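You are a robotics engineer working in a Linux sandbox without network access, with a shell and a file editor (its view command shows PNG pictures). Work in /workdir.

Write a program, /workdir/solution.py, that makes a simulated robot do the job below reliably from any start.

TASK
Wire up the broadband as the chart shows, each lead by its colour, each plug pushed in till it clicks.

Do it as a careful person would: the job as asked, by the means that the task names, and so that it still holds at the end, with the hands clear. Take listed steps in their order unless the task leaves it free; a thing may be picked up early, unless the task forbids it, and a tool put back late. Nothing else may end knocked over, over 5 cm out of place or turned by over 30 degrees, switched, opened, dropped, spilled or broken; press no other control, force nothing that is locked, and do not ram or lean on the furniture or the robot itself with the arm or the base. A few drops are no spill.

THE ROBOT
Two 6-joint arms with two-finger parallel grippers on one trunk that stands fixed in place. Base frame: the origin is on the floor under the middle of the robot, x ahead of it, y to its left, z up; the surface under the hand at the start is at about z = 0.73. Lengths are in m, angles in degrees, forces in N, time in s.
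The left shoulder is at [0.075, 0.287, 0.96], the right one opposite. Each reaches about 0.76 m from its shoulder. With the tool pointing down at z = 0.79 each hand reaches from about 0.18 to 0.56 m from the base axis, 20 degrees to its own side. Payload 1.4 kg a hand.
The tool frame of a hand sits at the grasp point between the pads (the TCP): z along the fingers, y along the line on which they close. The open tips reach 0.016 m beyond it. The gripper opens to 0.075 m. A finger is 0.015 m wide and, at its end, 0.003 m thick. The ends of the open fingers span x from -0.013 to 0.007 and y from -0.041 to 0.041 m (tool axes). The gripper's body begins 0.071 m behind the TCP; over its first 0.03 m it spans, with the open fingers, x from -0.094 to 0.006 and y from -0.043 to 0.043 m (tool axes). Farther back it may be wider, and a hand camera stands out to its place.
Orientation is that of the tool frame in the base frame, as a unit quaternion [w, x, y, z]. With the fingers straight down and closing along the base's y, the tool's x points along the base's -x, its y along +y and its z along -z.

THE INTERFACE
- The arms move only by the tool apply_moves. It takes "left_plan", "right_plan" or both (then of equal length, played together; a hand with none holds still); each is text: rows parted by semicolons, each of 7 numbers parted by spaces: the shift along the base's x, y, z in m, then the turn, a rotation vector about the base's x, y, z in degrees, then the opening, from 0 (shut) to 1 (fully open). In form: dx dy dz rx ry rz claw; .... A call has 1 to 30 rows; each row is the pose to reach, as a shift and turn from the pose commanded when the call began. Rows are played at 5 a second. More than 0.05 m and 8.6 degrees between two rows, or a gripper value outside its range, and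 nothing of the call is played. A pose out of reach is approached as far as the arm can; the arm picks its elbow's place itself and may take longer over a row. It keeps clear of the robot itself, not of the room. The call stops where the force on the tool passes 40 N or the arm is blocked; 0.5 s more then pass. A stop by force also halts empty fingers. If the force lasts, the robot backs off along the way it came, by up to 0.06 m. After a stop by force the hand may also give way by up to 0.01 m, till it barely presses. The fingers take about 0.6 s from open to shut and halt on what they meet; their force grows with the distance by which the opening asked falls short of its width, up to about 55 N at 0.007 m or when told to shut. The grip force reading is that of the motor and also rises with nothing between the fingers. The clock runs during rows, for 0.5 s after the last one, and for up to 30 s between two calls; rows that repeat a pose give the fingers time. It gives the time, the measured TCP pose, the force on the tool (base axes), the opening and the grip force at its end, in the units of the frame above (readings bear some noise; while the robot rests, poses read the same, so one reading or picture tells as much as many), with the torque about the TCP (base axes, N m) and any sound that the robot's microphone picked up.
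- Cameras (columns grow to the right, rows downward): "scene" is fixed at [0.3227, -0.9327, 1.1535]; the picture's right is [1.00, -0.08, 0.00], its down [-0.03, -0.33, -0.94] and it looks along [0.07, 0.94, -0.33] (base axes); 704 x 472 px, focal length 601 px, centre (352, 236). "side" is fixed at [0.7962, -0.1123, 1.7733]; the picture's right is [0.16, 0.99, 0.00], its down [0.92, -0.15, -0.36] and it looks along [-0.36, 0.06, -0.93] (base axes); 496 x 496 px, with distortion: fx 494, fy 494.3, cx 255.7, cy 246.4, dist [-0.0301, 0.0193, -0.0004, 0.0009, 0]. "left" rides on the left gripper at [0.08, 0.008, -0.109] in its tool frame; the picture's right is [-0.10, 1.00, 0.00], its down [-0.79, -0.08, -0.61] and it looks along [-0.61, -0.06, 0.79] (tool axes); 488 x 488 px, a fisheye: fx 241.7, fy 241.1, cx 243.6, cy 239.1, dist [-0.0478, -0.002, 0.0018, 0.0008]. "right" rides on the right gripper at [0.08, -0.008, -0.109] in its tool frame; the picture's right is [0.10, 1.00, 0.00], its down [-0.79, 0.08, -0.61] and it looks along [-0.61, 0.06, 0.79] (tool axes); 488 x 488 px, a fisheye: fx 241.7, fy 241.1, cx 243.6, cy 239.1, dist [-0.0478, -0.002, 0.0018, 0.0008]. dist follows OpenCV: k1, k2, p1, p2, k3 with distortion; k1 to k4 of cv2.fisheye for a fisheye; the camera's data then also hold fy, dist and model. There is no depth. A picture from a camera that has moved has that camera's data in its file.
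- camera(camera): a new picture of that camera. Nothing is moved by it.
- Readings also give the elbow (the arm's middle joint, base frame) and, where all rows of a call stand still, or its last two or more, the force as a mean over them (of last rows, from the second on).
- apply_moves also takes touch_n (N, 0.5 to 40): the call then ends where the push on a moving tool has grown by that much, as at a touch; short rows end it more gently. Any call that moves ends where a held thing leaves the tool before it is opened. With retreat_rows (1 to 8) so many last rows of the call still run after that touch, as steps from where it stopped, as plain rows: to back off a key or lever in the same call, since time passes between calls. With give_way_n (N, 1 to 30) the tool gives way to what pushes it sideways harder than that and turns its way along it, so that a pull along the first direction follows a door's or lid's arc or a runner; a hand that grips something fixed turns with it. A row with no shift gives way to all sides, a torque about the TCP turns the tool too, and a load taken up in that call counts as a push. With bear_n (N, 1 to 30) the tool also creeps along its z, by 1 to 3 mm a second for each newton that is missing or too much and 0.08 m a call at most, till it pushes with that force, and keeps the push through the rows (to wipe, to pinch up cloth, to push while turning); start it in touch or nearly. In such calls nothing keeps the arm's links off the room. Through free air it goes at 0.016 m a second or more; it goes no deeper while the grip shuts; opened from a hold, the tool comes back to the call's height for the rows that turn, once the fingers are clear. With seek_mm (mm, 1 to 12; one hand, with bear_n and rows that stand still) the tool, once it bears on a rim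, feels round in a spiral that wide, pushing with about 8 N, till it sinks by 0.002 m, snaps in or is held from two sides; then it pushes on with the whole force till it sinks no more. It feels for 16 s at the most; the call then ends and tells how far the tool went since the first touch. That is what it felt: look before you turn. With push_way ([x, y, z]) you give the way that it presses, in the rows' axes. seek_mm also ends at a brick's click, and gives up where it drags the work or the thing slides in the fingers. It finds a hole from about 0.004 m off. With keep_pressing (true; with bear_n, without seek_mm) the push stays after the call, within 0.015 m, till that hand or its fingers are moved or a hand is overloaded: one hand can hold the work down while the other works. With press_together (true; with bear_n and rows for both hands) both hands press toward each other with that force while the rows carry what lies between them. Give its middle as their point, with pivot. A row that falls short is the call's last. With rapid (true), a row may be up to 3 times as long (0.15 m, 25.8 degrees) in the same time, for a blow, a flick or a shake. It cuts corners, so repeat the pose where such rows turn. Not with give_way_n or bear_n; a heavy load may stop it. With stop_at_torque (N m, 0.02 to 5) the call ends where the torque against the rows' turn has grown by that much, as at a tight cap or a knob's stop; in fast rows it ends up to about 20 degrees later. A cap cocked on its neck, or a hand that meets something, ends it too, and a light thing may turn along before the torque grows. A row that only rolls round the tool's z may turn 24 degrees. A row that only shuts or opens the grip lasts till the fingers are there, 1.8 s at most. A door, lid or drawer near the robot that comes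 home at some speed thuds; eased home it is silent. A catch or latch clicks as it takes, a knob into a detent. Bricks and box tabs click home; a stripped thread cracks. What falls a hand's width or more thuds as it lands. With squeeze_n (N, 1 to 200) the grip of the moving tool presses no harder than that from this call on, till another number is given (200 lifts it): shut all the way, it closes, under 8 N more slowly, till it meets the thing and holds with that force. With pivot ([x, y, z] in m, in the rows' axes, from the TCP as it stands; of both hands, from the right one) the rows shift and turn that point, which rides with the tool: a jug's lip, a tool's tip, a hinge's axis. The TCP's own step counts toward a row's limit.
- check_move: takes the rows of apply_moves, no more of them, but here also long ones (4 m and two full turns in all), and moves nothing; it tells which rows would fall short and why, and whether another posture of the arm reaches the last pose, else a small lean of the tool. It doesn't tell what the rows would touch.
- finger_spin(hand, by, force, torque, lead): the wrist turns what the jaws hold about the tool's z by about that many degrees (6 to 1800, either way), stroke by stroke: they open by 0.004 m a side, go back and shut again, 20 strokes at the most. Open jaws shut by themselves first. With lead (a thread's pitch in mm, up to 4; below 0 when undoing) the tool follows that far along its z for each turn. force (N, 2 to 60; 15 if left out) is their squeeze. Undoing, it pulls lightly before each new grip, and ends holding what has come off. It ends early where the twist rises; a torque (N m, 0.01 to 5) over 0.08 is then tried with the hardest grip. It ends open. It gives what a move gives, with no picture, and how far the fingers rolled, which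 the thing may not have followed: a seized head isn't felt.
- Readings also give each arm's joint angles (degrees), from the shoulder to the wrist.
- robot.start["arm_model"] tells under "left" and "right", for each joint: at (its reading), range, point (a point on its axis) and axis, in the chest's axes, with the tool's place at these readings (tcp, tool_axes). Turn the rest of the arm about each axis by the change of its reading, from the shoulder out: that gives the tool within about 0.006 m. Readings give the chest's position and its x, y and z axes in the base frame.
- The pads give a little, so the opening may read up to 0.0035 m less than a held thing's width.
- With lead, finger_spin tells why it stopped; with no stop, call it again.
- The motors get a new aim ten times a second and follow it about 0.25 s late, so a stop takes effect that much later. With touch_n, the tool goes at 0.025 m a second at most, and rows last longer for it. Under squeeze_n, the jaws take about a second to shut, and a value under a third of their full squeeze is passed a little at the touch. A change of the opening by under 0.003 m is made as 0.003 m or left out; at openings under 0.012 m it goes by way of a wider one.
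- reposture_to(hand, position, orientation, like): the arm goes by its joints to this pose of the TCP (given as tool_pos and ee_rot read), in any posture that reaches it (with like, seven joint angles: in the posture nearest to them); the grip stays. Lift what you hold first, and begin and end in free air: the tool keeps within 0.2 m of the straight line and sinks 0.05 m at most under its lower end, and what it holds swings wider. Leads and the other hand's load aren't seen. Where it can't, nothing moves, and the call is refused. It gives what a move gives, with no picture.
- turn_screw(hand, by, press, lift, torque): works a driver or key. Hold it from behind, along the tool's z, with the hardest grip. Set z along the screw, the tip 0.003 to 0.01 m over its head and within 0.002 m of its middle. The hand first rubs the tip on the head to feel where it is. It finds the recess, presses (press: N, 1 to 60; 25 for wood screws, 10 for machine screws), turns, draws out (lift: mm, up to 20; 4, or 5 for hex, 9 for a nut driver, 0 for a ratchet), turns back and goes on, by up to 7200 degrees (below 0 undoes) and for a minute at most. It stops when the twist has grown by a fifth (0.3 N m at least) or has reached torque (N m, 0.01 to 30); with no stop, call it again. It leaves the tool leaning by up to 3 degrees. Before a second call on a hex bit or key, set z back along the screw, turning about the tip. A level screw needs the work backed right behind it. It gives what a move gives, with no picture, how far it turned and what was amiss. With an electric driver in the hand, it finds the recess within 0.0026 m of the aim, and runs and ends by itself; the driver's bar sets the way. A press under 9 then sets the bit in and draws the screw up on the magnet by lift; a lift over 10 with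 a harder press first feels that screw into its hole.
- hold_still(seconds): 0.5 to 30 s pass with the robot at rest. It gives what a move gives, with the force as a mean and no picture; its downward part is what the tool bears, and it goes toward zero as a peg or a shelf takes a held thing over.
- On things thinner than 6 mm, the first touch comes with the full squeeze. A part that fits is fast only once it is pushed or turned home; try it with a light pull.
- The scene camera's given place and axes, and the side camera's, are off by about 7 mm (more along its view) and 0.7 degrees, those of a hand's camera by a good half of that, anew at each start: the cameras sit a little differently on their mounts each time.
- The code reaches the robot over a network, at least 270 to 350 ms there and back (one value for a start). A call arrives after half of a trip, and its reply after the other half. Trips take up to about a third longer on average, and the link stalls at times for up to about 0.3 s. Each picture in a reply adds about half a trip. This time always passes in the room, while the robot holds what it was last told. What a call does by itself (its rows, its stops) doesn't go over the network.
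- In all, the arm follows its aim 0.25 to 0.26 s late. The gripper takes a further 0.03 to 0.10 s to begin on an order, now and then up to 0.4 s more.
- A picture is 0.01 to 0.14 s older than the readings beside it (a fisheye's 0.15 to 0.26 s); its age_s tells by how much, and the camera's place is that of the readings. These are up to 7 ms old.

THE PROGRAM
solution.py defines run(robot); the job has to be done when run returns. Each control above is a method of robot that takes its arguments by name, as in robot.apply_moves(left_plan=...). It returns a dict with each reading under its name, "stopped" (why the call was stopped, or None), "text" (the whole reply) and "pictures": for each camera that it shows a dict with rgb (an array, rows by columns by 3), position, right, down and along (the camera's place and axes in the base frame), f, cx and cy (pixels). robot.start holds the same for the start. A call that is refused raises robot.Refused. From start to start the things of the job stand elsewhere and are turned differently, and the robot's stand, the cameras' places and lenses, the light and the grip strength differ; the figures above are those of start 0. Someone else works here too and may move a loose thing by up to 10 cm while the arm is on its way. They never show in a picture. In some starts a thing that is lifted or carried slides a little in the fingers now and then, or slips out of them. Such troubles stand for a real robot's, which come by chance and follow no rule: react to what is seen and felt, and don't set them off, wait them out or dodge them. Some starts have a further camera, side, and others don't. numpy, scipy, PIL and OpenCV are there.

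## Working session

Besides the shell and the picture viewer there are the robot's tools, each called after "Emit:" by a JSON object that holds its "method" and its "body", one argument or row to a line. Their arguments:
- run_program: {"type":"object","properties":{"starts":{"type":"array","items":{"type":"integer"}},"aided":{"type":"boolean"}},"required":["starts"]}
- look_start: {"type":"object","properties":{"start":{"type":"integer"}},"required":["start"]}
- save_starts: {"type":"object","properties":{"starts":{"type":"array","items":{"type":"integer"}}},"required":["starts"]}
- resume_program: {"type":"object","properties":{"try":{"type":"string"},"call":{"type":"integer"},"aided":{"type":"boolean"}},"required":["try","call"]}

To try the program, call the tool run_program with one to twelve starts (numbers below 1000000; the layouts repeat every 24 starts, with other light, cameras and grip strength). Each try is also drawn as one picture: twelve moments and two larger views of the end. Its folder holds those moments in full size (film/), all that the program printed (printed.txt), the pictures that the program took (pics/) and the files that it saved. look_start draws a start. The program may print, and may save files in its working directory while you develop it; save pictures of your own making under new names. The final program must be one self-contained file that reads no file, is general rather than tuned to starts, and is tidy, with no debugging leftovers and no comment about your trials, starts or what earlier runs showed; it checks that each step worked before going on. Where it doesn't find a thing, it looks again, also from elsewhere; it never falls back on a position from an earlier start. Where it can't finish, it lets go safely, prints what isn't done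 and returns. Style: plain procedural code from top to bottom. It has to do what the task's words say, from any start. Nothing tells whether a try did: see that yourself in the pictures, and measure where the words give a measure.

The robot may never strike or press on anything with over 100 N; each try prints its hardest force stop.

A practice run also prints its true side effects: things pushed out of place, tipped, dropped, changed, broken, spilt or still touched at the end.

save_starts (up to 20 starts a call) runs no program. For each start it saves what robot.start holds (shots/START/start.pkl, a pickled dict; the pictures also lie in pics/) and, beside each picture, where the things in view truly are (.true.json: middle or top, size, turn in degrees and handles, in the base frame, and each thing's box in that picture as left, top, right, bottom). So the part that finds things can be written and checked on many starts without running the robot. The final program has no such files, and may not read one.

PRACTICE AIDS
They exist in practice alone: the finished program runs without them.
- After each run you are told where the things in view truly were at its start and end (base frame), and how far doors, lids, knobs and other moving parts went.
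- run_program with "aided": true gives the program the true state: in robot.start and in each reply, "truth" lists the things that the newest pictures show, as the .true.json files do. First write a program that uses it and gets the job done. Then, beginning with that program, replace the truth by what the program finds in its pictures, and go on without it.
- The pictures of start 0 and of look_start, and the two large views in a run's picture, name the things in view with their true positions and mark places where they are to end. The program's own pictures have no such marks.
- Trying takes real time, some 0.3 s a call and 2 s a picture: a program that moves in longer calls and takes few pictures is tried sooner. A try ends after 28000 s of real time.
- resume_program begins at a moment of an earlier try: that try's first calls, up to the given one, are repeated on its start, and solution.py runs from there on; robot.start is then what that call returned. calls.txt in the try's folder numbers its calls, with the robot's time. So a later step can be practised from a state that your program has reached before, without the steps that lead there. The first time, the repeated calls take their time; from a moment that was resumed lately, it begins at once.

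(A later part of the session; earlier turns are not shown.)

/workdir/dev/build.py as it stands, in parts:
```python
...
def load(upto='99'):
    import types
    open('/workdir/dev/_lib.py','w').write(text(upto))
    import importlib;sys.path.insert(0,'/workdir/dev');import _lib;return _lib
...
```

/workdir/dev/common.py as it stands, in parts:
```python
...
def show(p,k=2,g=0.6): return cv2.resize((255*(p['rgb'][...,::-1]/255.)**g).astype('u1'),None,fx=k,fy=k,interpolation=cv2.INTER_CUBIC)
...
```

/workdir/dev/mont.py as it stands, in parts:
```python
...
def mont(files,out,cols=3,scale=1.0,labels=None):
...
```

```bash
cd /workdir; cat src/03_font.py src/10_geom.py src/20_hand.py src/30_board.py
```

```text
# Letters as an advance and pen strokes (x y x y ...), in hundredths of the type size.
LETTERS = {
    ' ': (28,),
    '1': (56, '12 52 30 63 30 6', '12 5 47 5'),
    '2': (56, '11 52 17 61 28 64 39 61 44 51 40 40 15 18 10 6 46 6'),
    'A': (72, '10 6 36 63 62 6', '20 23 52 23'),
    'B': (72, '42 36 52 39 56 49 54 59 43 63 14 63 14 6 44 6 56 9 61 20 57 31 42 36 14 36'),
    'C': (72, '61 53 52 62 39 64 20 57 11 35 20 12 39 5 53 8 62 17'),
    'D': (72, '14 6 14 63 36 63 54 56 61 35 54 13 37 6 14 6'),
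    'E': (67, '56 63 14 63 14 6 57 6', '14 35 52 35'),
    'F': (61, '52 63 14 63 14 6', '14 32 50 32'),
    'H': (72, '14 6 14 63', '58 6 58 63', '14 35 58 35'),
    'I': (28, '14 63 14 6'),
    'K': (72, '14 6 14 63', '60 63 16 26', '32 37 62 6'),
    'L': (61, '14 63 14 6 52 6'),
    'N': (72, '14 6 14 63 58 6 58 63'),
    'O': (78, '39 64 59 57 67 35 59 12 39 5 19 12 11 35 19 57 39 64'),
    'P': (67, '14 6 14 63 42 63 53 58 56 47 52 35 41 30 14 30'),
    'R': (72, '14 6 14 63 45 63 56 58 59 48 55 37 44 32 14 32', '42 30 60 6'),
    'S': (67, '54 53 46 63 33 64 19 61 13 50 20 40 48 30 56 19 49 7 33 4 17 8 10 18'),
    'T': (61, '7 63 54 63', '30 63 30 6'),
    'U': (72, '13 63 13 26 19 10 36 5 53 10 59 26 59 63'),
    'V': (67, '8 63 33 6 59 63'),
    'W': (94, '8 63 26 6 47 62 68 6 86 63'),
}


# ---------------------------------------------------------------- geometry and pictures

def pose(position=(0, 0, 0), turn=(0, 0, 0)):
    """Pose from a position and a rotation vector."""
    out = np.eye(4)
    out[:3, :3] = Rotation.from_rotvec(turn, degrees=True).as_matrix()
    out[:3, 3] = position
    return out


def turn_of(frame):
    return Rotation.from_matrix(frame[:3, :3]).as_rotvec(degrees=True)


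def inverse(frame):
    return np.linalg.inv(frame)


def carry(frame, points):
    return np.asarray(points, float) @ frame[:3, :3].T + frame[:3, 3]


def unit(vectors):
    return vectors / (np.linalg.norm(vectors, axis=-1, keepdims=True) + 1e-12)


def nudged(frame, step, pivot=None):
    """The frame shifted by step[:3] and turned by step[3:] about the pivot (its own origin if none is given)."""
    pivot = frame[:3, 3] if pivot is None else pivot
    return pose(pivot + step[:3], step[3:]) @ pose(-pivot) @ frame


def lens(picture, points):
    """Pixels of points given in a fisheye camera's own frame."""
    x, y, z = points[..., 0], points[..., 1], points[..., 2]
    radius = np.sqrt(x * x + y * y) + 1e-9
    angle = np.minimum(np.arctan2(radius, z), 1.5)
    k, square = [float(v) for v in picture['dist']], angle * angle
    scale = angle * (1 + square * (k[0] + square * (k[1] + square * (k[2] + square * k[3])))) / radius
    return np.stack([picture['f'] * scale * x + picture['cx'], picture['fy'] * scale * y + picture['cy']], -1)


def project(picture, camera, points):
    return lens(picture, (np.asarray(points, float) - camera[:3, 3]) @ camera[:3, :3])


def rays(picture, pixels):
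    """Unit rays, in the camera's own frame, through the pixels."""
    x = (pixels[..., 0] - picture['cx']) / picture['f']
    y = (pixels[..., 1] - picture['cy']) / picture['fy']
    radius = np.hypot(x, y) + 1e-9
    k, angle = picture['dist'], radius
    for _ in range(6):
        square = angle * angle
        angle = radius / (1 + square * (k[0] + square * (k[1] + square * (k[2] + square * k[3]))))
    return np.stack([np.sin(angle) * x / radius, np.sin(angle) * y / radius, np.cos(angle)], -1)


def sample(image, pixels, how=cv2.INTER_LINEAR):
    """Image values at a two-dimensional array of pixels; zero outside the image."""
    return cv2.remap(image, pixels.astype(np.float32), None, how)


def blurred(image, sigma):
    return cv2.GaussianBlur(image, (0, 0), sigma)


def prepared(picture):
    """The picture with the forms of it that the searches below work on."""
    rgb = picture['rgb'].astype(np.float32)
    rows, columns = np.indices(rgb.shape[:2])
    inside = np.hypot(columns - picture['cx'], rows - picture['cy']) < LENS_RADIUS
    log = np.log(blurred(rgb, 0.8) + 12)
    tint = np.dstack([log.mean(2), log[..., 0] - log[..., 1], log[..., 1] - log[..., 2]])
    return dict(picture, colour=rgb, grey=rgb.mean(2), tint=tint, inside=inside)


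def peak_offset(before, at, after):
    """Where the parabola through three neighbouring values has its top."""
    return np.clip(0.5 * (before - after) / np.minimum(before - 2 * at + after, -1e-9), -1, 1)


def find_edges(picture, camera, points, tangents, reach, image, signed):
    """Looks across each model edge for the strongest step; gives its pixel, the normal and the step's size."""
    pixels = project(picture, camera, points)
    along = unit(project(picture, camera, points + 0.1 * tangents) - pixels)
    normals = np.stack([along[:, 1], -along[:, 0]], 1)
    offsets = np.arange(-reach - 1, reach + 1.01, 0.25)
    lines = pixels[:, None] + normals[:, None] * offsets[:, None]
    profile = sum(sample(image, lines + side * along[:, None], cv2.INTER_CUBIC) for side in (-1, 0, 1)) / 3
    profile = profile.reshape(len(points), len(offsets), -1)
    level = np.sqrt(np.abs(profile[:, 8:] + profile[:, :-8]).mean(2) + 10)
    change = profile[:, 8:] - profile[:, :-8]
    if signed:
        step = change.mean(2) / level
    else:
        step = np.sqrt(change.mean(2) ** 2 + 6 * change.var(2)) / level
    best, index = step.argmax(1), np.arange(len(points))
    inner = np.clip(best, 1, step.shape[1] - 2)
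    offset = offsets[4:-4][inner] + 0.25 * peak_offset(*(step[index, inner + k] for k in (-1, 0, 1)))
    return pixels + normals * offset[:, None], normals, np.where(best == inner, step[index, inner], 0)


def solve(residuals, start, spread, softness, rounds=6):
    """Robust least squares, with a prior of the given spread about zero; also gives the covariance."""
    values, prior = np.array(start, float), np.diag(1 / np.square(np.array(spread, float)))
    for _ in range(rounds):
        errors = residuals(values)
        slopes = np.array([residuals(values + 0.01 * e) - errors for e in np.eye(len(values))]).T / 0.01
        weighted = slopes.T / (1 + (errors / softness) ** 2)
        information = weighted @ slopes + prior
        values = values - np.linalg.solve(information, weighted @ errors + prior @ values)
    return values, np.linalg.inv(information)


# ---------------------------------------------------------------- the hand in its own camera

def finger_outline(hand, width, side):
    """One finger's outer and inner outline, as its hand's camera sees them, in the tool frame."""
    thickness, gap = FINGER_THICKNESS[side == SIDE[hand]], FINGER_GAP[side == SIDE[hand]]
    outer = np.array([[7.1, side * (width / 2 + t), z] for t, z in zip(thickness, FINGER_HEIGHTS)])
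    inner = np.array([[x, side * (width / 2 + gap), z] for x, z in FINGER_FRONT])
    return outer, inner


def hand_edges(hand, width, mount):
    """Points and tangents on the outlines of the fingers and the wrist, the dark side to the tangent's right."""
    points, tangents = [], []
    for side in (1, -1):
        outer, inner = finger_outline(hand, width, side)
        for line, sense in [(outer, side)] + [(inner, -side)] * (width > 40):
            for a, b in zip(line[:-1], line[1:]):
                points += [a + part * (b - a) for part in (0.15, 0.38, 0.62, 0.85)]
                tangents += [unit(b - a) * sense] * 4
        points.append([7.0, side * (width / 2 + 0.8), FINGER_TIP])
        tangents.append([0, 1, 0])
        offset = mount[:2, 3] - [WRIST_X, 0.24 * SIDE[hand]]
        angle = np.arctan2(offset[1], offset[0]) + side * np.arccos(WRIST_RADIUS / np.linalg.norm(offset))
        for z in np.linspace(-100, -122, 6):
            points.append([*(mount[:2, 3] - offset + WRIST_RADIUS * np.array([np.cos(angle), np.sin(angle)])), z])
            tangents.append([0, 0, -side])
    return np.array(points, float), np.array(tangents, float)


def fit_mount(hand, nominal, shots):
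    """The camera's true pose in the tool frame from (picture, opening) pairs, and the share of edges that fit."""
    best = (nominal, 0.0)
    smooth = [blurred(picture['grey'], 0.7) for picture, _ in shots]
    for guess in [(0, 0, 0), (5, 0, 5), (-5, 0, -5), (5, 0, -5), (-5, 0, 5)]:
        step = np.array([*guess, 0, 0, 0], float)
        for reach in (14, 10, 6, 4, 2, 2):
            mount, found = nudged(nominal, step), []
            for (picture, width), image in zip(shots, smooth):
                points, tangents = hand_edges(hand, width, mount)
                pixels, normals, strength = find_edges(picture, mount, points, tangents, reach, image, True)
                keep = strength > 0.8
                found.append((points[keep], pixels[keep], normals[keep]))
            points, pixels, normals = (np.concatenate(part) for part in zip(*found))

            def misfit(values):
                return ((project(shots[0][0], nudged(nominal, values), points) - pixels) * normals).sum(1) / 0.5

            step, _ = solve(misfit, step, [4, 4, 4, 0.3, 0.3, 0.3], 0.4 * reach, 4)
        share = np.sum(np.abs(misfit(step)) < 1) / sum(len(hand_edges(hand, w, mount)[0]) for _, w in shots)
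        if share > best[1]:
            best = (nudged(nominal, step), share)
    return best


def hand_mask(picture, hand, mount, width):
    """Where the hand's own fingers and body hide the room."""
    mask = np.zeros(picture['grey'].shape, np.uint8)
    shapes = [HAND_BODY, HAND_WRIST]
    for side in (1, -1):
        outer, inner = finger_outline(hand, width, side)
        tip = [[x, side * (width / 2 + y), FINGER_TIP] for x in (7, -8) for y in (0, 2.5)]
        sections = [tip] + [[[x, y, z] for x in (a[0], -13 + 0.65 * (z - 10)) for y in (a[1], inner[0, 1])]
                            for a in [*outer, outer[-1] - [0, 0, 12]] for z in [a[2]]]
        shapes += [a + b for a, b in zip(sections[:-1], sections[1:])]
    for shape in shapes:
        corners = np.round(project(picture, mount, shape) * 16).astype(np.int32)
        cv2.fillConvexPoly(mask, cv2.convexHull(corners), 1, shift=4)
    return mask > 0


# ---------------------------------------------------------------- the board in a hand camera

def drawn_mark(half_size, draw):
    """A mark drawn finely and reduced to the matching grid; draw gets a canvas and a map from mm to its pixels."""
    columns, rows = (2 * int(np.ceil(h / GRID)) + 1 for h in half_size)
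    canvas = np.zeros((rows * 8, columns * 8), np.uint8)
    middle = np.array([columns, rows]) * 4 - 0.5
    draw(canvas, lambda mm: np.round((middle + np.array(mm) * [1, -1] * 8 / GRID) * 16).astype(np.int32))
    return cv2.resize(canvas.astype(np.float32) / 255, (columns, rows), interpolation=cv2.INTER_AREA)


def word_mark(text, size):
    length = sum(LETTERS[letter][0] for letter in text)

    def draw(canvas, to_pixels):
        left = -length / 2
        for letter in text:
            for stroke in LETTERS[letter][1:]:
                points = (np.array(stroke.split(), float).reshape(-1, 2) + [left, -34.5]) * size / 100
                cv2.polylines(canvas, [to_pixels(points)], False, 255, int(0.13 * size * 8 / GRID), shift=4)
            left += LETTERS[letter][0]

    return drawn_mark((length * size / 200 + 1, 0.345 * size + 2), draw)


def hole_mark(kind, outlined):
    half = np.array(HOLES[kind]) / 2
    angles = np.radians(np.arange(0, 360, 15))
    shape = np.c_[np.cos(angles), np.sin(angles)] if kind == 'barrel' else np.array([[1, 1], [-1, 1], [-1, -1], [1, -1]])

    def draw(canvas, to_pixels):
        if outlined:
            cv2.fillPoly(canvas, [to_pixels(shape * (half + 1))], 255, shift=4)
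        cv2.fillPoly(canvas, [to_pixels(shape * half)], 0 if outlined else 255, shift=4)

    return drawn_mark(half + 3.5, draw)


def board_marks():
    """The words and sockets on the devices: middle, the way down their rows, and how they look."""
    marks = []
    for device, face, text, y, place, size in PRINT:
        box, ink = BOXES[device], 1 if device in DARK_DEVICES else -1
        middle, down = ([box[0], y, place], [0, 0, -1]) if face == 'front' else ([place, y, box[5]], [-1, 0, 0])
        marks.append((np.array(middle, float), np.array(down, float), ink * word_mark(text, size)))
    for (device, _), (kind, y, z) in SOCKETS.items():
        outlined = device in ('TELEPHONE', 'ROUTER')
        look = hole_mark(kind, outlined) * (1 if outlined else -1)
        marks.append((np.array([BOXES[device][0], y, z], float), np.array([0, 0, -1.0]), look))
    return marks


def first_hit(origin, directions):
    """For rays from the origin: how far (in their lengths) the nearest box is, its index and the axis of the face."""
    corners = np.array(list(BOXES.values()), float)[:, :6].reshape(-1, 3, 2)
    spans = (corners[None] - origin[:, None]) / (directions[:, None, :, None] + 1e-12)
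    enter, leave = spans.min(3), spans.max(3).min(2)
    distance = np.where((enter.max(2) < leave) & (leave > 0), enter.max(2), np.inf)
    box, index = distance.argmin(1), np.arange(len(directions))
    return distance[index, box], box, enter[index, box].argmax(1)


def board_outline(eye):
    """Points and tangents on those edges of the boxes that stand out against what lies behind them."""
    points, tangents = [], []
    for name, box in BOXES.items():
        radius = box[6]
        core = np.reshape(box[:6], (3, 2)) + [radius, -radius]
        for axis, ends in itertools.product(range(3), itertools.product((0, 1), repeat=2)):
            others = [a for a in range(3) if a != axis]
            corner, outward = np.zeros(3), np.zeros(3)
            corner[others], outward[others] = core[others, ends], np.array(ends) * 2 - 1
            facing = ((eye - corner) * outward)[others] > radius
            if facing[0] == facing[1] or core[axis, 1] - core[axis, 0] < 20:
                continue
            normal = unit(np.cross(corner - eye, np.eye(3)[axis]))
            corner += radius * normal * np.sign(normal @ outward)
            for place in np.arange(core[axis, 0] + 4, core[axis, 1] - 3, 14 if name == 'board' else 8):
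                points.append(corner + place * np.eye(3)[axis])
                tangents.append(np.eye(3)[axis])
    points, tangents = np.array(points), np.array(tangents)
    seen = first_hit(eye, points - eye)[0] > 1 - 6 / np.linalg.norm(points - eye, axis=1)
    return points[seen], tangents[seen]


def match_marks(picture, camera, marks, clear, reach):
    """Finds the marks within reach pixels of where the camera pose puts them: index, pixel and likeness."""
    found, across = [], np.array([0, -1.0, 0])
    eye = camera[:3, 3]
    for index, (middle, down, look) in enumerate(marks):
        centre, right, below = project(picture, camera, [middle, middle + across, middle + down])
        scale = np.linalg.norm([right - centre, below - centre], axis=1)
        if scale.min() < 0.3 or np.cross(across, down) @ (middle - eye) < 0 or np.abs(centre - 244).max() > 250:
            continue
        margin = np.minimum(np.ceil(reach / scale / GRID).astype(int) + 1, 50)
        u, v = ((np.arange(n + 2 * m) - (n - 1) / 2 - m) * GRID for n, m in zip(look.shape[::-1], margin))
        points = middle + u[None, :, None] * across + v[:, None, None] * down
        pixels = project(picture, camera, points)
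        inner = np.s_[margin[1]:-margin[1], margin[0]:-margin[0]]
        mask = (sample(clear, pixels[inner]) > 0.99).astype(np.float32)
        sigma = 0.9 / scale / GRID
        template = cv2.GaussianBlur(look, (0, 0), sigmaX=sigma[0], sigmaY=sigma[1], borderType=cv2.BORDER_CONSTANT)
        share = (np.abs(template) * mask).sum() / np.abs(template).sum()
        if share < 0.5 or first_hit(eye, (middle - eye)[None])[0][0] < 0.98:
            continue
        patch = sample(picture['grey'], pixels, cv2.INTER_CUBIC)
        score = np.nan_to_num(cv2.matchTemplate(patch, template, cv2.TM_CCOEFF_NORMED, mask=mask), posinf=0, neginf=0)
        row, column = np.unravel_index(score.argmax(), score.shape)
        if 0 < row < score.shape[0] - 1 and 0 < column < score.shape[1] - 1 and score[row, column] > 0.55:
            shift_u = column - margin[0] + peak_offset(*score[row, column - 1:column + 2])
            shift_v = row - margin[1] + peak_offset(*score[row - 1:row + 2, column])
            pixel = project(picture, camera, middle + GRID * (shift_u * across + shift_v * down))
            found.append((index, pixel, min(score[row, column], 1.0) * share ** 0.25))
    return found


def track_board(picture, prior, marks, hidden, reaches, spread):
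    """Refines the camera's pose in the board's frame; gives it, the marks that agree with it and its covariance."""
    step, pivot = np.zeros(6), carry(prior, [0, 0, 100])
    smooth = blurred(picture['colour'], 0.7)
    for reach in reaches:
        camera = nudged(prior, step, pivot)
        size = 2 * min(reach, 4) + 1
        clear = cv2.erode((picture['inside'] & ~hidden).astype(np.float32), np.ones((size, size)))
        found = match_marks(picture, camera, marks, clear, reach)
        middles = np.array([marks[index][0] for index, _, _ in found]).reshape(-1, 3)
        centres = np.array([pixel for _, pixel, _ in found]).reshape(-1, 2)
        trust = np.array([1 / (0.15 + 1.5 * (1 - likeness)) for _, _, likeness in found])[:, None]
        points, tangents = board_outline(camera[:3, 3])
        seen = sample(clear, project(picture, camera, points)[None])[0] > 0.99
        if not seen.any():
            return prior, 0, np.diag(np.square(spread))
        pixels, normals, strength = find_edges(picture, camera, points[seen], tangents[seen], reach, smooth, False)
        keep = strength > 0.7
        points, pixels, normals = points[seen][keep], pixels[keep], normals[keep]

        def misfit(values):
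            moved = nudged(prior, values, pivot)
            edges = ((project(picture, moved, points) - pixels) * normals).sum(1) / 1.2
            return np.r_[((project(picture, moved, middles) - centres) * trust).ravel(), edges]

        for softness in (reach, 1):
            step, covariance = solve(misfit, step, spread, np.r_[np.full(centres.size, 1.5), np.full(len(points), 0.5)] * softness, 4)
    camera = nudged(prior, step, pivot)
    agreeing = np.linalg.norm(project(picture, camera, middles) - centres, axis=1) < 1.2
    picture['debug'] = (found, points, pixels, normals, tangents[seen][keep])
    return camera, int(agreeing.sum()), covariance


def search_board(picture, camera, hidden, seed):
    """The camera's rough pose in the board's frame, from its pose in the robot's, by the board's pattern of colours."""
    random = np.random.default_rng(seed)
    eye = np.array([-300, camera[1, 3], 250])
    aims = random.uniform([-50, -440, 0], [150, 440, 70], (1200, 3)) * np.where(np.arange(1200) % 2, 1, [[0.3], [1], [0.4]]).T
    directions = aims - eye
    distance, box, axis = first_hit(eye, directions)
    on_table = np.isinf(distance)
    points = eye + directions * np.where(on_table, -eye[2] / directions[:, 2], distance)[:, None]
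    light = np.where(on_table, 0, np.array([0.3, -1, -1, 0.5, -0.1, 0.5])[box] - 0.3 * (axis != 2))
    red = np.where(on_table, -0.1, np.array([0.25, 0.05, 0.05, 0.07, 0.03, 0.07])[box])
    keep = np.flatnonzero(points[:, 0] < 190)[:700]
    points, expected = points[keep].astype(np.float32), np.c_[light, red][keep].astype(np.float32)
    image = np.dstack([blurred(picture['tint'][..., :2].copy(), 1.5), picture['inside'] & ~hidden]).astype(np.float32)
    start = pose(-np.array(BOARD_NEAR, float)) @ camera
    mean, spread = np.zeros(6), np.diag([45.0, 110, 10, 4, 4, 6]) ** 2
    for count in (4000, 2000, 1000, 600, 600, 600, 600, 600, 600, 600):
        steps = random.multivariate_normal(mean, spread, count)
        axes = (Rotation.from_rotvec(steps[:, 3:], degrees=True).as_matrix() @ start[:3, :3]).astype(np.float32)
        seen = sample(image, lens(picture, (points - (start[:3, 3] + steps[:, None, :3]).astype(np.float32)) @ axes))
        weight = seen[..., 2:] / (seen[..., 2:].sum(1, keepdims=True) + 1e-6)
        a, b = (v - (v * weight).sum(1, keepdims=True) for v in (seen[..., :2], expected[None]))
        likeness = (a * b * weight).sum(1) / np.sqrt((a * a * weight).sum(1) * (b * b * weight).sum(1) + 1e-12)
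        best = steps[np.argsort(-likeness.sum(1) * np.minimum(seen[..., 2].mean(1) / 0.35, 1))[:40]]
        mean, spread = best[:20].mean(0), 1.3 * np.cov(best.T)
    return nudged(start, mean)
```

```bash
cd /workdir; cat dev/build.py dev/common.py dev/base0.py dev/arm.py dev/mont.py; cat solution.py | tail -60
```

```text
import glob,sys,os
def text(upto='99',extra=''):
    return ''.join(open(f).read() for f in sorted(glob.glob('/workdir/src/*.py')) if os.path.basename(f)[:2]<=upto)+extra
def load(upto='99'):
    import types
    open('/workdir/dev/_lib.py','w').write(text(upto))
    import importlib;sys.path.insert(0,'/workdir/dev');import _lib;return _lib
if __name__=='__main__':
    open('/workdir/solution.py','w').write(text('99',''.join(open(f).read() for f in sys.argv[1:])))
import sys;sys.path.insert(0,'/workdir/dev')
import build,pickle,time,glob,os,numpy as np,cv2
from mont import mont
import camlib
L_=build.load()
from _lib import *
def nominal(h):
    s=1 if h=='left' else -1
    al=np.array([-0.6092,-0.0595*s,0.7908]);ri=np.array([-0.0973*s,0.9953,0.0005]);
    R=np.array([ri,np.cross(al,ri),al]).T;u,_,v=np.linalg.svd(R)
    T=np.eye(4);T[:3,:3]=u@v;T[:3,3]=[80.2,7.9*s,-109];return T
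def readcam(p):
    T=camlib.camT(p);T[:3,3]*=1000;return T
def show(p,k=2,g=0.6): return cv2.resize((255*(p['rgb'][...,::-1]/255.)**g).astype('u1'),None,fx=k,fy=k,interpolation=cv2.INTER_CUBIC)
def dots(im,uv,c=(0,0,255),k=2,r=1):
    for u in np.reshape(uv,(-1,2)): cv2.circle(im,tuple((((u+0.5)*k-0.5)*16).round().astype(int).tolist()),int(r*16),c,-1,cv2.LINE_AA,4)
import numpy as np, pickle, time, os
from scipy.spatial.transform import Rotation as Rot
np.set_printoptions(precision=4,suppress=True,linewidth=200)
def tool_rot(pitch, yaw=0.0, roll=0.0):
    return Rot.from_euler('ZXY', [yaw, roll, -pitch], degrees=True).as_matrix() @ np.diag([-1.0, 1.0, -1.0])
def pose(r, hand):
    w, x, y, z = r[hand + '_ee_rot']
    return np.array(r[hand + '_tool_pos']), Rot.from_quat([x, y, z, w]).as_matrix()
def plan(dp, dr, g, step=0.03):
    n = int(max(2, np.ceil(np.linalg.norm(dp) / step), np.ceil(np.linalg.norm(dr) / 6)))
    return ';'.join(' '.join('%.5f' % v for v in [*(dp * k / n), *(dr * k / n), g]) for k in list(range(1, n + 1)) + [n])
class S: pass
def init(robot):
    S.robot=robot;S.r=robot.start;S.cmd={h: pose(S.r, h) for h in ('left', 'right')};S.log=[];S.g={h:S.r[h+'_grip_width']/0.075 for h in S.cmd}
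def go(h, p, R=None, g=None, step=0.03, **k):
    p = np.array(p,float);R=S.cmd[h][1] if R is None else R
    g=min(1,S.g[h]) if g is None else g
    S.g[h]=g
    pl = plan(p - S.cmd[h][0], Rot.from_matrix(R @ S.cmd[h][1].T).as_rotvec(degrees=True), g, step)
    S.r = S.robot.apply_moves(**{h + '_plan': pl},**k)
    S.cmd[h] = (p, R)
    q,Q=pose(S.r,h)
    print(h,'cmd',p,'err',(q-p)*1000,Rot.from_matrix(Q@R.T).as_rotvec(degrees=True).round(1),'F',S.r[h+'_contact_force'],'w',S.r[h+'_grip_width'],S.r[h+'_grip_force'],S.r['stopped'],{k:v for k,v in S.r.items() if 'sound' in k})
    return S.r
def shot(c,tag=''):
    r=S.robot.camera(camera=c)
    S.log.append(dict(cam=c,tag=tag,pic=r['pictures'][c],truth=r.get('truth'),r={k:v for k,v in S.r.items() if k not in('pictures','truth')}))
    return r
def dump(): pickle.dump(S.log, open('log.pkl', 'wb'))
from common import *
from scipy.optimize import least_squares
DB=pickle.load(open('dev/DB.pkl','rb'))
def fk(m,q):
    T=np.eye(4)
    for a,p,d in zip(m['axis'],m['point'],np.array(q)-m['at']):
        p=np.array(p)*1000;T=T@pose(p,np.array(a)*d)@pose(-p)
    E=pose(np.array(m['tcp'])*1000);E[:3,:3]=np.array(m['tool_axes']).T;u,_,v=np.linalg.svd(E[:3,:3]);E[:3,:3]=u@v
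    return pose([0,0,960])@T@E
for run in sorted({d['run'] for d in DB}):
    st=pickle.load(open('shots/%s/start.pkl'%run.split('start')[1],'rb'))
    D=[d for d in DB if d['run']==run and d['n']>5]
    def res(v,full=False):
        B=pose([v[0],v[1],730],[0,0,v[2]]);out=[]
        for d in D:
            h=d['h'];o=np.insert(v[3:9] if h=='left' else v[9:15],2,0);q=np.array(d['r'][h+'_joint angles']);m=st['arm_model'][h]
            tool=d['C']@inverse(d['M']);pred=fk(m,q+o)@inverse(fk(m,q))@tool;true=B@d['T']@inverse(d['M'])
            out.append(np.r_[true[:3,3]-pred[:3,3],turn_of(true@inverse(pred))])
        out=np.array(out)
        return out if full else np.r_[(out*[1,1,1,3,3,3]).ravel(),v[3:]*0.3]
    v=least_squares(res,np.r_[560,-40,np.zeros(13)]).x;r=res(v,True)
    print(run,v[:3].round(1),v[3:9].round(1),v[9:].round(1));print('   rms',r.std(0).round(2),'max',np.abs(r).max(0).round(1))
    v0=v.copy();v0[3:]=0;r0=res(v0,True)
    for h in('left','right'): 
        k=[d['h']==h for d in D];print('   raw',h,r0[k].mean(0).round(1),r0[k].std(0).round(1))
    if run=='005_start4':
        for d,x in list(zip(D,r))[6:18]: print('      ',d['r']['left_tool_pos'],x.round(1),np.sqrt(np.diag(d['cov'])).round(2))
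import sys,cv2,numpy as np
def mont(files,out,cols=3,scale=1.0,labels=None):
    ims=[cv2.imread(f) if isinstance(f,str) else f for f in files]
    ims=[cv2.resize(i,None,fx=scale,fy=scale,interpolation=cv2.INTER_CUBIC if scale>1 else cv2.INTER_AREA) for i in ims]
    h=max(i.shape[0] for i in ims);w=max(i.shape[1] for i in ims)
    rows=(len(ims)+cols-1)//cols
    M=np.zeros((rows*h,cols*w,3),np.uint8)
    for k,i in enumerate(ims):
        r,c=divmod(k,cols);M[r*h:r*h+i.shape[0],c*w:c*w+i.shape[1]]=i
        t=labels[k] if labels else (files[k][-40:] if isinstance(files[k],str) else str(k))
        cv2.putText(M,t,(c*w+3,r*h+14),0,0.45,(0,255,255),1)
    cv2.imwrite(out,M)
if __name__=='__main__':
    mont(sys.argv[4:],sys.argv[1],int(sys.argv[2]),float(sys.argv[3]))
import numpy as np, pickle, time, os
from scipy.spatial.transform import Rotation as Rot
np.set_printoptions(precision=4,suppress=True,linewidth=200)
def tool_rot(pitch, yaw=0.0, roll=0.0):
    return Rot.from_euler('ZXY', [yaw, roll, -pitch], degrees=True).as_matrix() @ np.diag([-1.0, 1.0, -1.0])
def pose(r, hand):
    w, x, y, z = r[hand + '_ee_rot']
    return np.array(r[hand + '_tool_pos']), Rot.from_quat([x, y, z, w]).as_matrix()
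def plan(dp, dr, g, step=0.03):
    n = int(max(2, np.ceil(np.linalg.norm(dp) / step), np.ceil(np.linalg.norm(dr) / 6)))
    return ';'.join(' '.join('%.5f' % v for v in [*(dp * k / n), *(dr * k / n), g]) for k in list(range(1, n + 1)) + [n])
class S: pass
def init(robot):
    S.robot=robot;S.r=robot.start;S.cmd={h: pose(S.r, h) for h in ('left', 'right')};S.log=[];S.g={h:S.r[h+'_grip_width']/0.075 for h in S.cmd}
def go(h, p, R=None, g=None, step=0.03, **k):
    p = np.array(p,float);R=S.cmd[h][1] if R is None else R
    g=min(1,S.g[h]) if g is None else g
    S.g[h]=g
    pl = plan(p - S.cmd[h][0], Rot.from_matrix(R @ S.cmd[h][1].T).as_rotvec(degrees=True), g, step)
    S.r = S.robot.apply_moves(**{h + '_plan': pl},**k)
    S.cmd[h] = (p, R)
    q,Q=pose(S.r,h)
    print(h,'cmd',p,'err',(q-p)*1000,Rot.from_matrix(Q@R.T).as_rotvec(degrees=True).round(1),'F',S.r[h+'_contact_force'],'w',S.r[h+'_grip_width'],S.r[h+'_grip_force'],S.r['stopped'],{k:v for k,v in S.r.items() if 'sound' in k})
    return S.r
def shot(c,tag=''):
    r=S.robot.camera(camera=c)
    S.log.append(dict(cam=c,tag=tag,pic=r['pictures'][c],truth=r.get('truth'),r={k:v for k,v in S.r.items() if k not in('pictures','truth')}))
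    return r
def dump(): pickle.dump(S.log, open('log.pkl', 'wb'))
def run(robot):
    init(robot)
    go('left',[0.36,0.2,0.93],tool_rot(10),1)
    go('right',[0.36,-0.25,0.93],tool_rot(10),1)
    for h,s in (('left',1),('right',-1)):
        for g in (1,0.6,0.2,0):
            go(h,[0.33,s*0.2-0.03,0.82],tool_rot(0),g);go(h,[0.33,s*0.2-0.03,0.82]);shot(h,'grip')
        go(h,[0.42,s*0.15-0.03,0.90],tool_rot(30),1);shot(h,'far')
        for y in ([0.27,0.12,-0.02] if s>0 else [-0.35,-0.2,-0.06]):
            go(h,[0.45,y,0.86],tool_rot(33),0.5);shot(h,'mid')
            go(h,[0.48,y,0.79],tool_rot(33),0.2);shot(h,'near')
        go(h,[0.36,s*0.25,0.93],tool_rot(10),1)
    go('left',[0.40,0.05,0.90],tool_rot(0),0.2)
    go('right',[0.40,-0.08,0.88],tool_rot(55,80),1);shot('right','other')
    dump()
```

View /workdir/start0/pics/000_side.png

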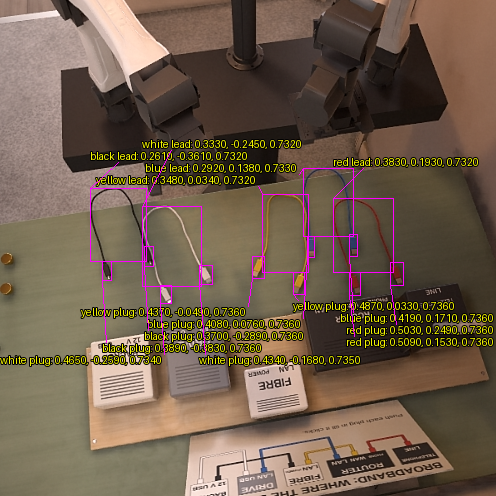

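View /workdir/start0/pics/000_scene.png

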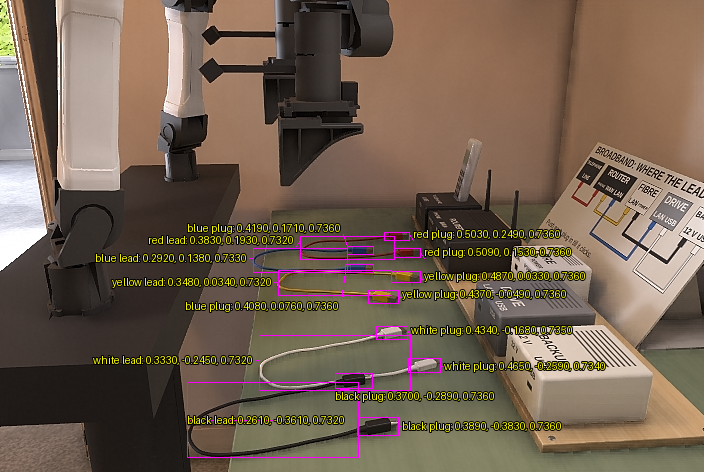

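```bash
cd /workdir; python - <<'E'
import pickle,numpy as np
DB=pickle.load(open('dev/DB.pkl','rb'))
print(len(DB),DB[0].keys())
d=[d for d in DB if d['run']=='006_start1'][4]
for t in d['truth']: print(t)
print({k:v for k,v in d['r'].items()})
E
cat dev/camlib.py | head -50
```

```text
154 dict_keys(['run', 'h', 'pic', 'T', 'M', 'w', 'n', 'r', 'truth', 'C', 'cov'])
{'name': 'yellow lead', 'centre': [0.351, -0.116, 0.732], 'corners': [[0.276, -0.13, 0.732], [0.322, -0.185, 0.732], [0.46, -0.097, 0.736], [0.404, -0.019, 0.736]], 'top_z': 0.736}
{'name': 'yellow plug', 'centre': [0.423, -0.005, 0.736], 'size': [0.015, 0.013, 0.051], 'yaw': -54.0, 'tilt': 90, 'foot_top_z': [0.73, 0.743]}
{'name': 'yellow plug', 'centre': [0.479, -0.083, 0.736], 'size': [0.015, 0.013, 0.051], 'yaw': -54.0, 'tilt': 90, 'foot_top_z': [0.73, 0.743]}
{'name': 'blue lead', 'centre': [0.321, 0.086, 0.732], 'corners': [[0.249, 0.108, 0.732], [0.259, 0.047, 0.732], [0.426, 0.053, 0.736], [0.413, 0.148, 0.736]], 'top_z': 0.736}
{'name': 'blue plug', 'centre': [0.436, 0.151, 0.736], 'size': [0.015, 0.013, 0.051], 'yaw': -82.0, 'tilt': 90, 'foot_top_z': [0.73, 0.743]}
{'name': 'blue plug', 'centre': [0.45, 0.056, 0.736], 'size': [0.015, 0.013, 0.051], 'yaw': -82.0, 'tilt': 90, 'foot_top_z': [0.73, 0.743]}
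{'name': 'black lead', 'centre': [0.337, -0.332, 0.733], 'corners': [[0.262, -0.31, 0.736], [0.274, -0.372, 0.732], [0.444, -0.368, 0.736], [0.427, -0.273, 0.736]], 'top_z': 0.736}
{'name': 'black plug', 'centre': [0.449, -0.27, 0.736], 'size': [0.012, 0.012, 0.048], 'yaw': -85.0, 'tilt': 90, 'foot_top_z': [0.73, 0.742]}
{'name': 'black plug', 'centre': [0.466, -0.366, 0.736], 'size': [0.012, 0.012, 0.048], 'yaw': -85.0, 'tilt': 90, 'foot_top_z': [0.73, 0.742]}
{'name': 'red lead', 'centre': [0.32, 0.262, 0.732], 'corners': [[0.245, 0.241, 0.732], [0.41, 0.199, 0.736], [0.425, 0.294, 0.736], [0.27, 0.31, 0.732]], 'top_z': 0.736}
{'name': 'red plug', 'centre': [0.449, 0.29, 0.736], 'size': [0.015, 0.013, 0.051], 'yaw': -99.0, 'tilt': 90, 'foot_top_z': [0.73, 0.743]}
{'name': 'red plug', 'centre': [0.433, 0.195, 0.736], 'size': [0.015, 0.013, 0.051], 'yaw': -99.0, 'tilt': 90, 'foot_top_z': [0.73, 0.743]}
{'name': 'white lead', 'centre': [0.361, -0.282, 0.732], 'corners': [[0.291, -0.25, 0.732], [0.293, -0.314, 0.732], [0.461, -0.328, 0.734], [0.46, -0.232, 0.735]], 'top_z': 0.735}
{'name': 'white plug', 'centre': [0.482, -0.232, 0.735], 'size': [0.016, 0.01, 0.047], 'yaw': -89.0, 'tilt': 90, 'foot_top_z': [0.73, 0.74]}
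{'name': 'white plug', 'centre': [0.482, -0.328, 0.734], 'size': [0.013, 0.009, 0.044], 'yaw': -89.0, 'tilt': 90, 'foot_top_z': [0.73, 0.739]}
{'name': 'wiring chart', 'centre': [0.844, -0.08, 0.837], 'size': [0.42, 0.163, 0.213], 'yaw': -90.0, 'tilt': 0, 'foot_top_z': [0.73, 0.943]}
{'stopped': None, 'text': "time_s: 30.5\nleft_tool_pos: [0.4798, 0.1201, 0.7914]\nleft_ee_rot: [0.284, 0.001, 0.959, 0.001]\nleft_contact_force: [-0.8, 0.7, 1.5]\nleft_torque: [0.02, 0.04, 0.02]\nleft_grip_width: 0.0148\nleft_grip_force: 0.0\nleft_joint angles: [26.2, 35.3, 0.0, 106.7, 7.7, 103.9, 22.3]\nleft_elbow: [0.2149, 0.224, 1.1749]\nright_tool_pos: [0.3603, -0.2503, 0.9305]\nright_ee_rot: [0.088, 0.001, 0.996, 0.0]\nright_contact_force: [0.6, -0.6, 0.0]\nright_torque: [0.03, 0.05, -0.01]\nright_grip_width: 0.0749\nright_grip_force: 0.0\nright_joint angles: [9.0, 8.2, 0.0, 106.2, 55.6, 91.6, 8.9]\nright_elbow: [0.117, -0.2911, 1.2211]\nleft joints allow a turn about the tool's z of: [140.0, -90.0]\nchest position: [-0.0001, 0.0, 0.96]\nchest axes: [[1.0, 0.0, 0.0], [0.0, 1.0, 0.0], [0.0, 0.0, 1.0]]", 'time_s': 30.5, 'left_tool_pos': [0.4798, 0.1201, 0.7914], 'left_ee_rot': [0.284, 0.001, 0.959, 0.001], 'left_contact_force': [-0.8, 0.7, 1.5], 'left_torque': [0.02, 0.04, 0.02], 'left_grip_width': 0.0148, 'left_grip_force': 0.0, 'left_joint angles': [26.2, 35.3, 0.0, 106.7, 7.7, 103.9, 22.3], 'left_elbow': [0.2149, 0.224, 1.1749], 'right_tool_pos': [0.3603, -0.2503, 0.9305], 'right_ee_rot': [0.088, 0.001, 0.996, 0.0], 'right_contact_force': [0.6, -0.6, 0.0], 'right_torque': [0.03, 0.05, -0.01], 'right_grip_width': 0.0749, 'right_grip_force': 0.0, 'right_joint angles': [9.0, 8.2, 0.0, 106.2, 55.6, 91.6, 8.9], 'right_elbow': [0.117, -0.2911, 1.2211], "left joints allow a turn about the tool's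 z of": [140.0, -90.0], 'chest position': [-0.0001, 0.0, 0.96], 'chest axes': [[1.0, 0.0, 0.0], [0.0, 1.0, 0.0], [0.0, 0.0, 1.0]]}
import numpy as np, cv2, pickle, json
from scipy.spatial.transform import Rotation as Rot
np.set_printoptions(precision=4,suppress=True,linewidth=200)
def camT(p):
    R=np.array([p['right'],p['down'],p['along']],float).T
    u,_,v=np.linalg.svd(R);T=np.eye(4);T[:3,:3]=u@v;T[:3,3]=p['position'];return T
def projc(p,X):
    X=np.asarray(X,float)
    fy=p.get('fy',p['f'])
    if p.get('model')=='fisheye':
        r=np.hypot(X[...,0],X[...,1])+1e-12;th=np.arctan2(r,X[...,2]);k=p['dist'];t2=th*th
        s=th*(1+t2*(k[0]+t2*(k[1]+t2*(k[2]+t2*k[3]))))/r
        return np.stack([p['f']*s*X[...,0]+p['cx'],fy*s*X[...,1]+p['cy']],-1)
    x=X[...,0]/X[...,2];y=X[...,1]/X[...,2]
    if p.get('model')=='radial':
        k=p['dist'];r2=x*x+y*y;s=1+r2*(k[0]+r2*(k[1]+r2*k[4]))
        x,y=x*s+2*k[2]*x*y+k[3]*(r2+2*x*x),y*s+k[2]*(r2+2*y*y)+2*k[3]*x*y
    return np.stack([p['f']*x+p['cx'],fy*y+p['cy']],-1)
def proj(p,X,T=None):
    T=camT(p) if T is None else T
    return projc(p,(np.asarray(X,float)-T[:3,3])@T[:3,:3])
def rays(p,uv):
    uv=np.asarray(uv,float)
    x=(uv[...,0]-p['cx'])/p['f'];y=(uv[...,1]-p['cy'])/p.get('fy',p['f'])
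    if p.get('model')=='fisheye':
        r=np.hypot(x,y)+1e-12;th=r.copy();k=p['dist']
        for _ in range(8):
            t2=th*th;th=r/(1+t2*(k[0]+t2*(k[1]+t2*(k[2]+t2*k[3]))))
        return np.stack([np.sin(th)*x/r,np.sin(th)*y/r,np.cos(th)],-1)
    if p.get('model')=='radial':
        k=p['dist'];x0,y0=x,y
        for _ in range(8):
            r2=x*x+y*y;s=1+r2*(k[0]+r2*k[1]);x=x0/s;y=y0/s
    d=np.stack([x,y,np.ones_like(x)],-1);return d/np.linalg.norm(d,axis=-1,keepdims=True)
def samp(img,uv,interp=cv2.INTER_CUBIC):
    return cv2.remap(img,uv[...,0].astype('f4'),uv[...,1].astype('f4'),interp)
def ortho(p,z,x0,x1,y0,y1,res,T=None):
    xs=np.arange(x1,x0,-res);ys=np.arange(y1,y0,-res)
    X=np.stack(np.broadcast_arrays(xs[:,None],ys[None,:],z),-1)
    return samp(p['rgb'],proj(p,X,T))
def save(f,rgb): cv2.imwrite(f,np.clip(rgb,0,255).astype('u1')[...,::-1] if rgb.ndim==3 else np.clip(rgb,0,255).astype('u1'))
def toolT(r,h):
    w,x,y,z=r[h+'_ee_rot'];T=np.eye(4);T[:3,:3]=Rot.from_quat([x,y,z,w]).as_matrix();T[:3,3]=r[h+'_tool_pos'];return T
```

```bash
cd /workdir; cat > /tmp/v.py <<'E'
import sys;sys.path.insert(0,'dev')
from common import *
DB=pickle.load(open('dev/DB.pkl','rb'))
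D=[d for d in DB if d['run']=='006_start1']
for i,d in enumerate(D): print(i,d['h'],d['n'],d['T'][:3,3].round(0),d['w'])
mont([show(D[i]['pic'],2,0.7) for i in (0,1,7,8)],'view/a.png',2,0.9)
print([ (i,d['run'],d['T'][:3,3].round(0)) for i,d in enumerate(DB) if d['run']=='005_start4'][:70:3])
E
python /tmp/v.py
```

```text
0 left 22 [-267.  202.  225.] 74.89999999999999
1 left 16 [-238.  352.  183.] 37.8
2 left 9 [-210.  353.  116.] 14.8
3 left 19 [-239.  203.  179.] 37.8
4 left 11 [-210.  200.  113.] 14.8
5 left 26 [-240.   58.  182.] 37.8
6 left 16 [-213.   56.  113.] 14.8
7 right 26 [-259. -115.  228.] 74.89999999999999
8 right 14 [-230. -279.  180.] 37.8
9 right 10 [-200. -281.  110.] 14.8
10 right 20 [-231. -134.  176.] 37.8
11 right 17 [-199. -134.  110.] 14.8
12 right 26 [-227.    0.  181.] 37.8
13 right 23 [-198.    1.  112.] 14.8
[(0, '005_start4', array([-274.,  329.,  228.])), (3, '005_start4', array([-177.,  372.,  115.])), (6, '005_start4', array([-275.,  238.,  225.])), (9, '005_start4', array([-177.,  279.,  114.])), (12, '005_start4', array([-273.,  143.,  227.])), (15, '005_start4', array([-179.,  187.,  113.])), (18, '005_start4', array([-276.,   31.,  224.])), (21, '005_start4', array([-179.,   76.,  111.])), (24, '005_start4', array([-277.,  -26.,  225.])), (27, '005_start4', array([-179.,   15.,  111.])), (30, '005_start4', array([-90.,  -3.,  92.])), (33, '005_start4', array([-229., -407.,  146.])), (36, '005_start4', array([-154., -422.,  159.])), (39, '005_start4', array([-227., -327.,  146.])), (42, '005_start4', array([-157., -342.,  159.])), (45, '005_start4', array([-230., -241.,  146.])), (48, '005_start4', array([-155., -254.,  159.])), (51, '005_start4', array([-229., -163.,  145.])), (54, '005_start4', array([-155., -177.,  160.])), (57,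 '005_start4', array([-227.,  -54.,  147.])), (60, '005_start4', array([-156.,  -69.,  157.])), (63, '005_start4', array([-219.,  -29.,  192.])), (66, '005_start4', array([-174.,   83.,   92.])), (69, '005_start4', array([-215.,   79.,  189.]))]
```

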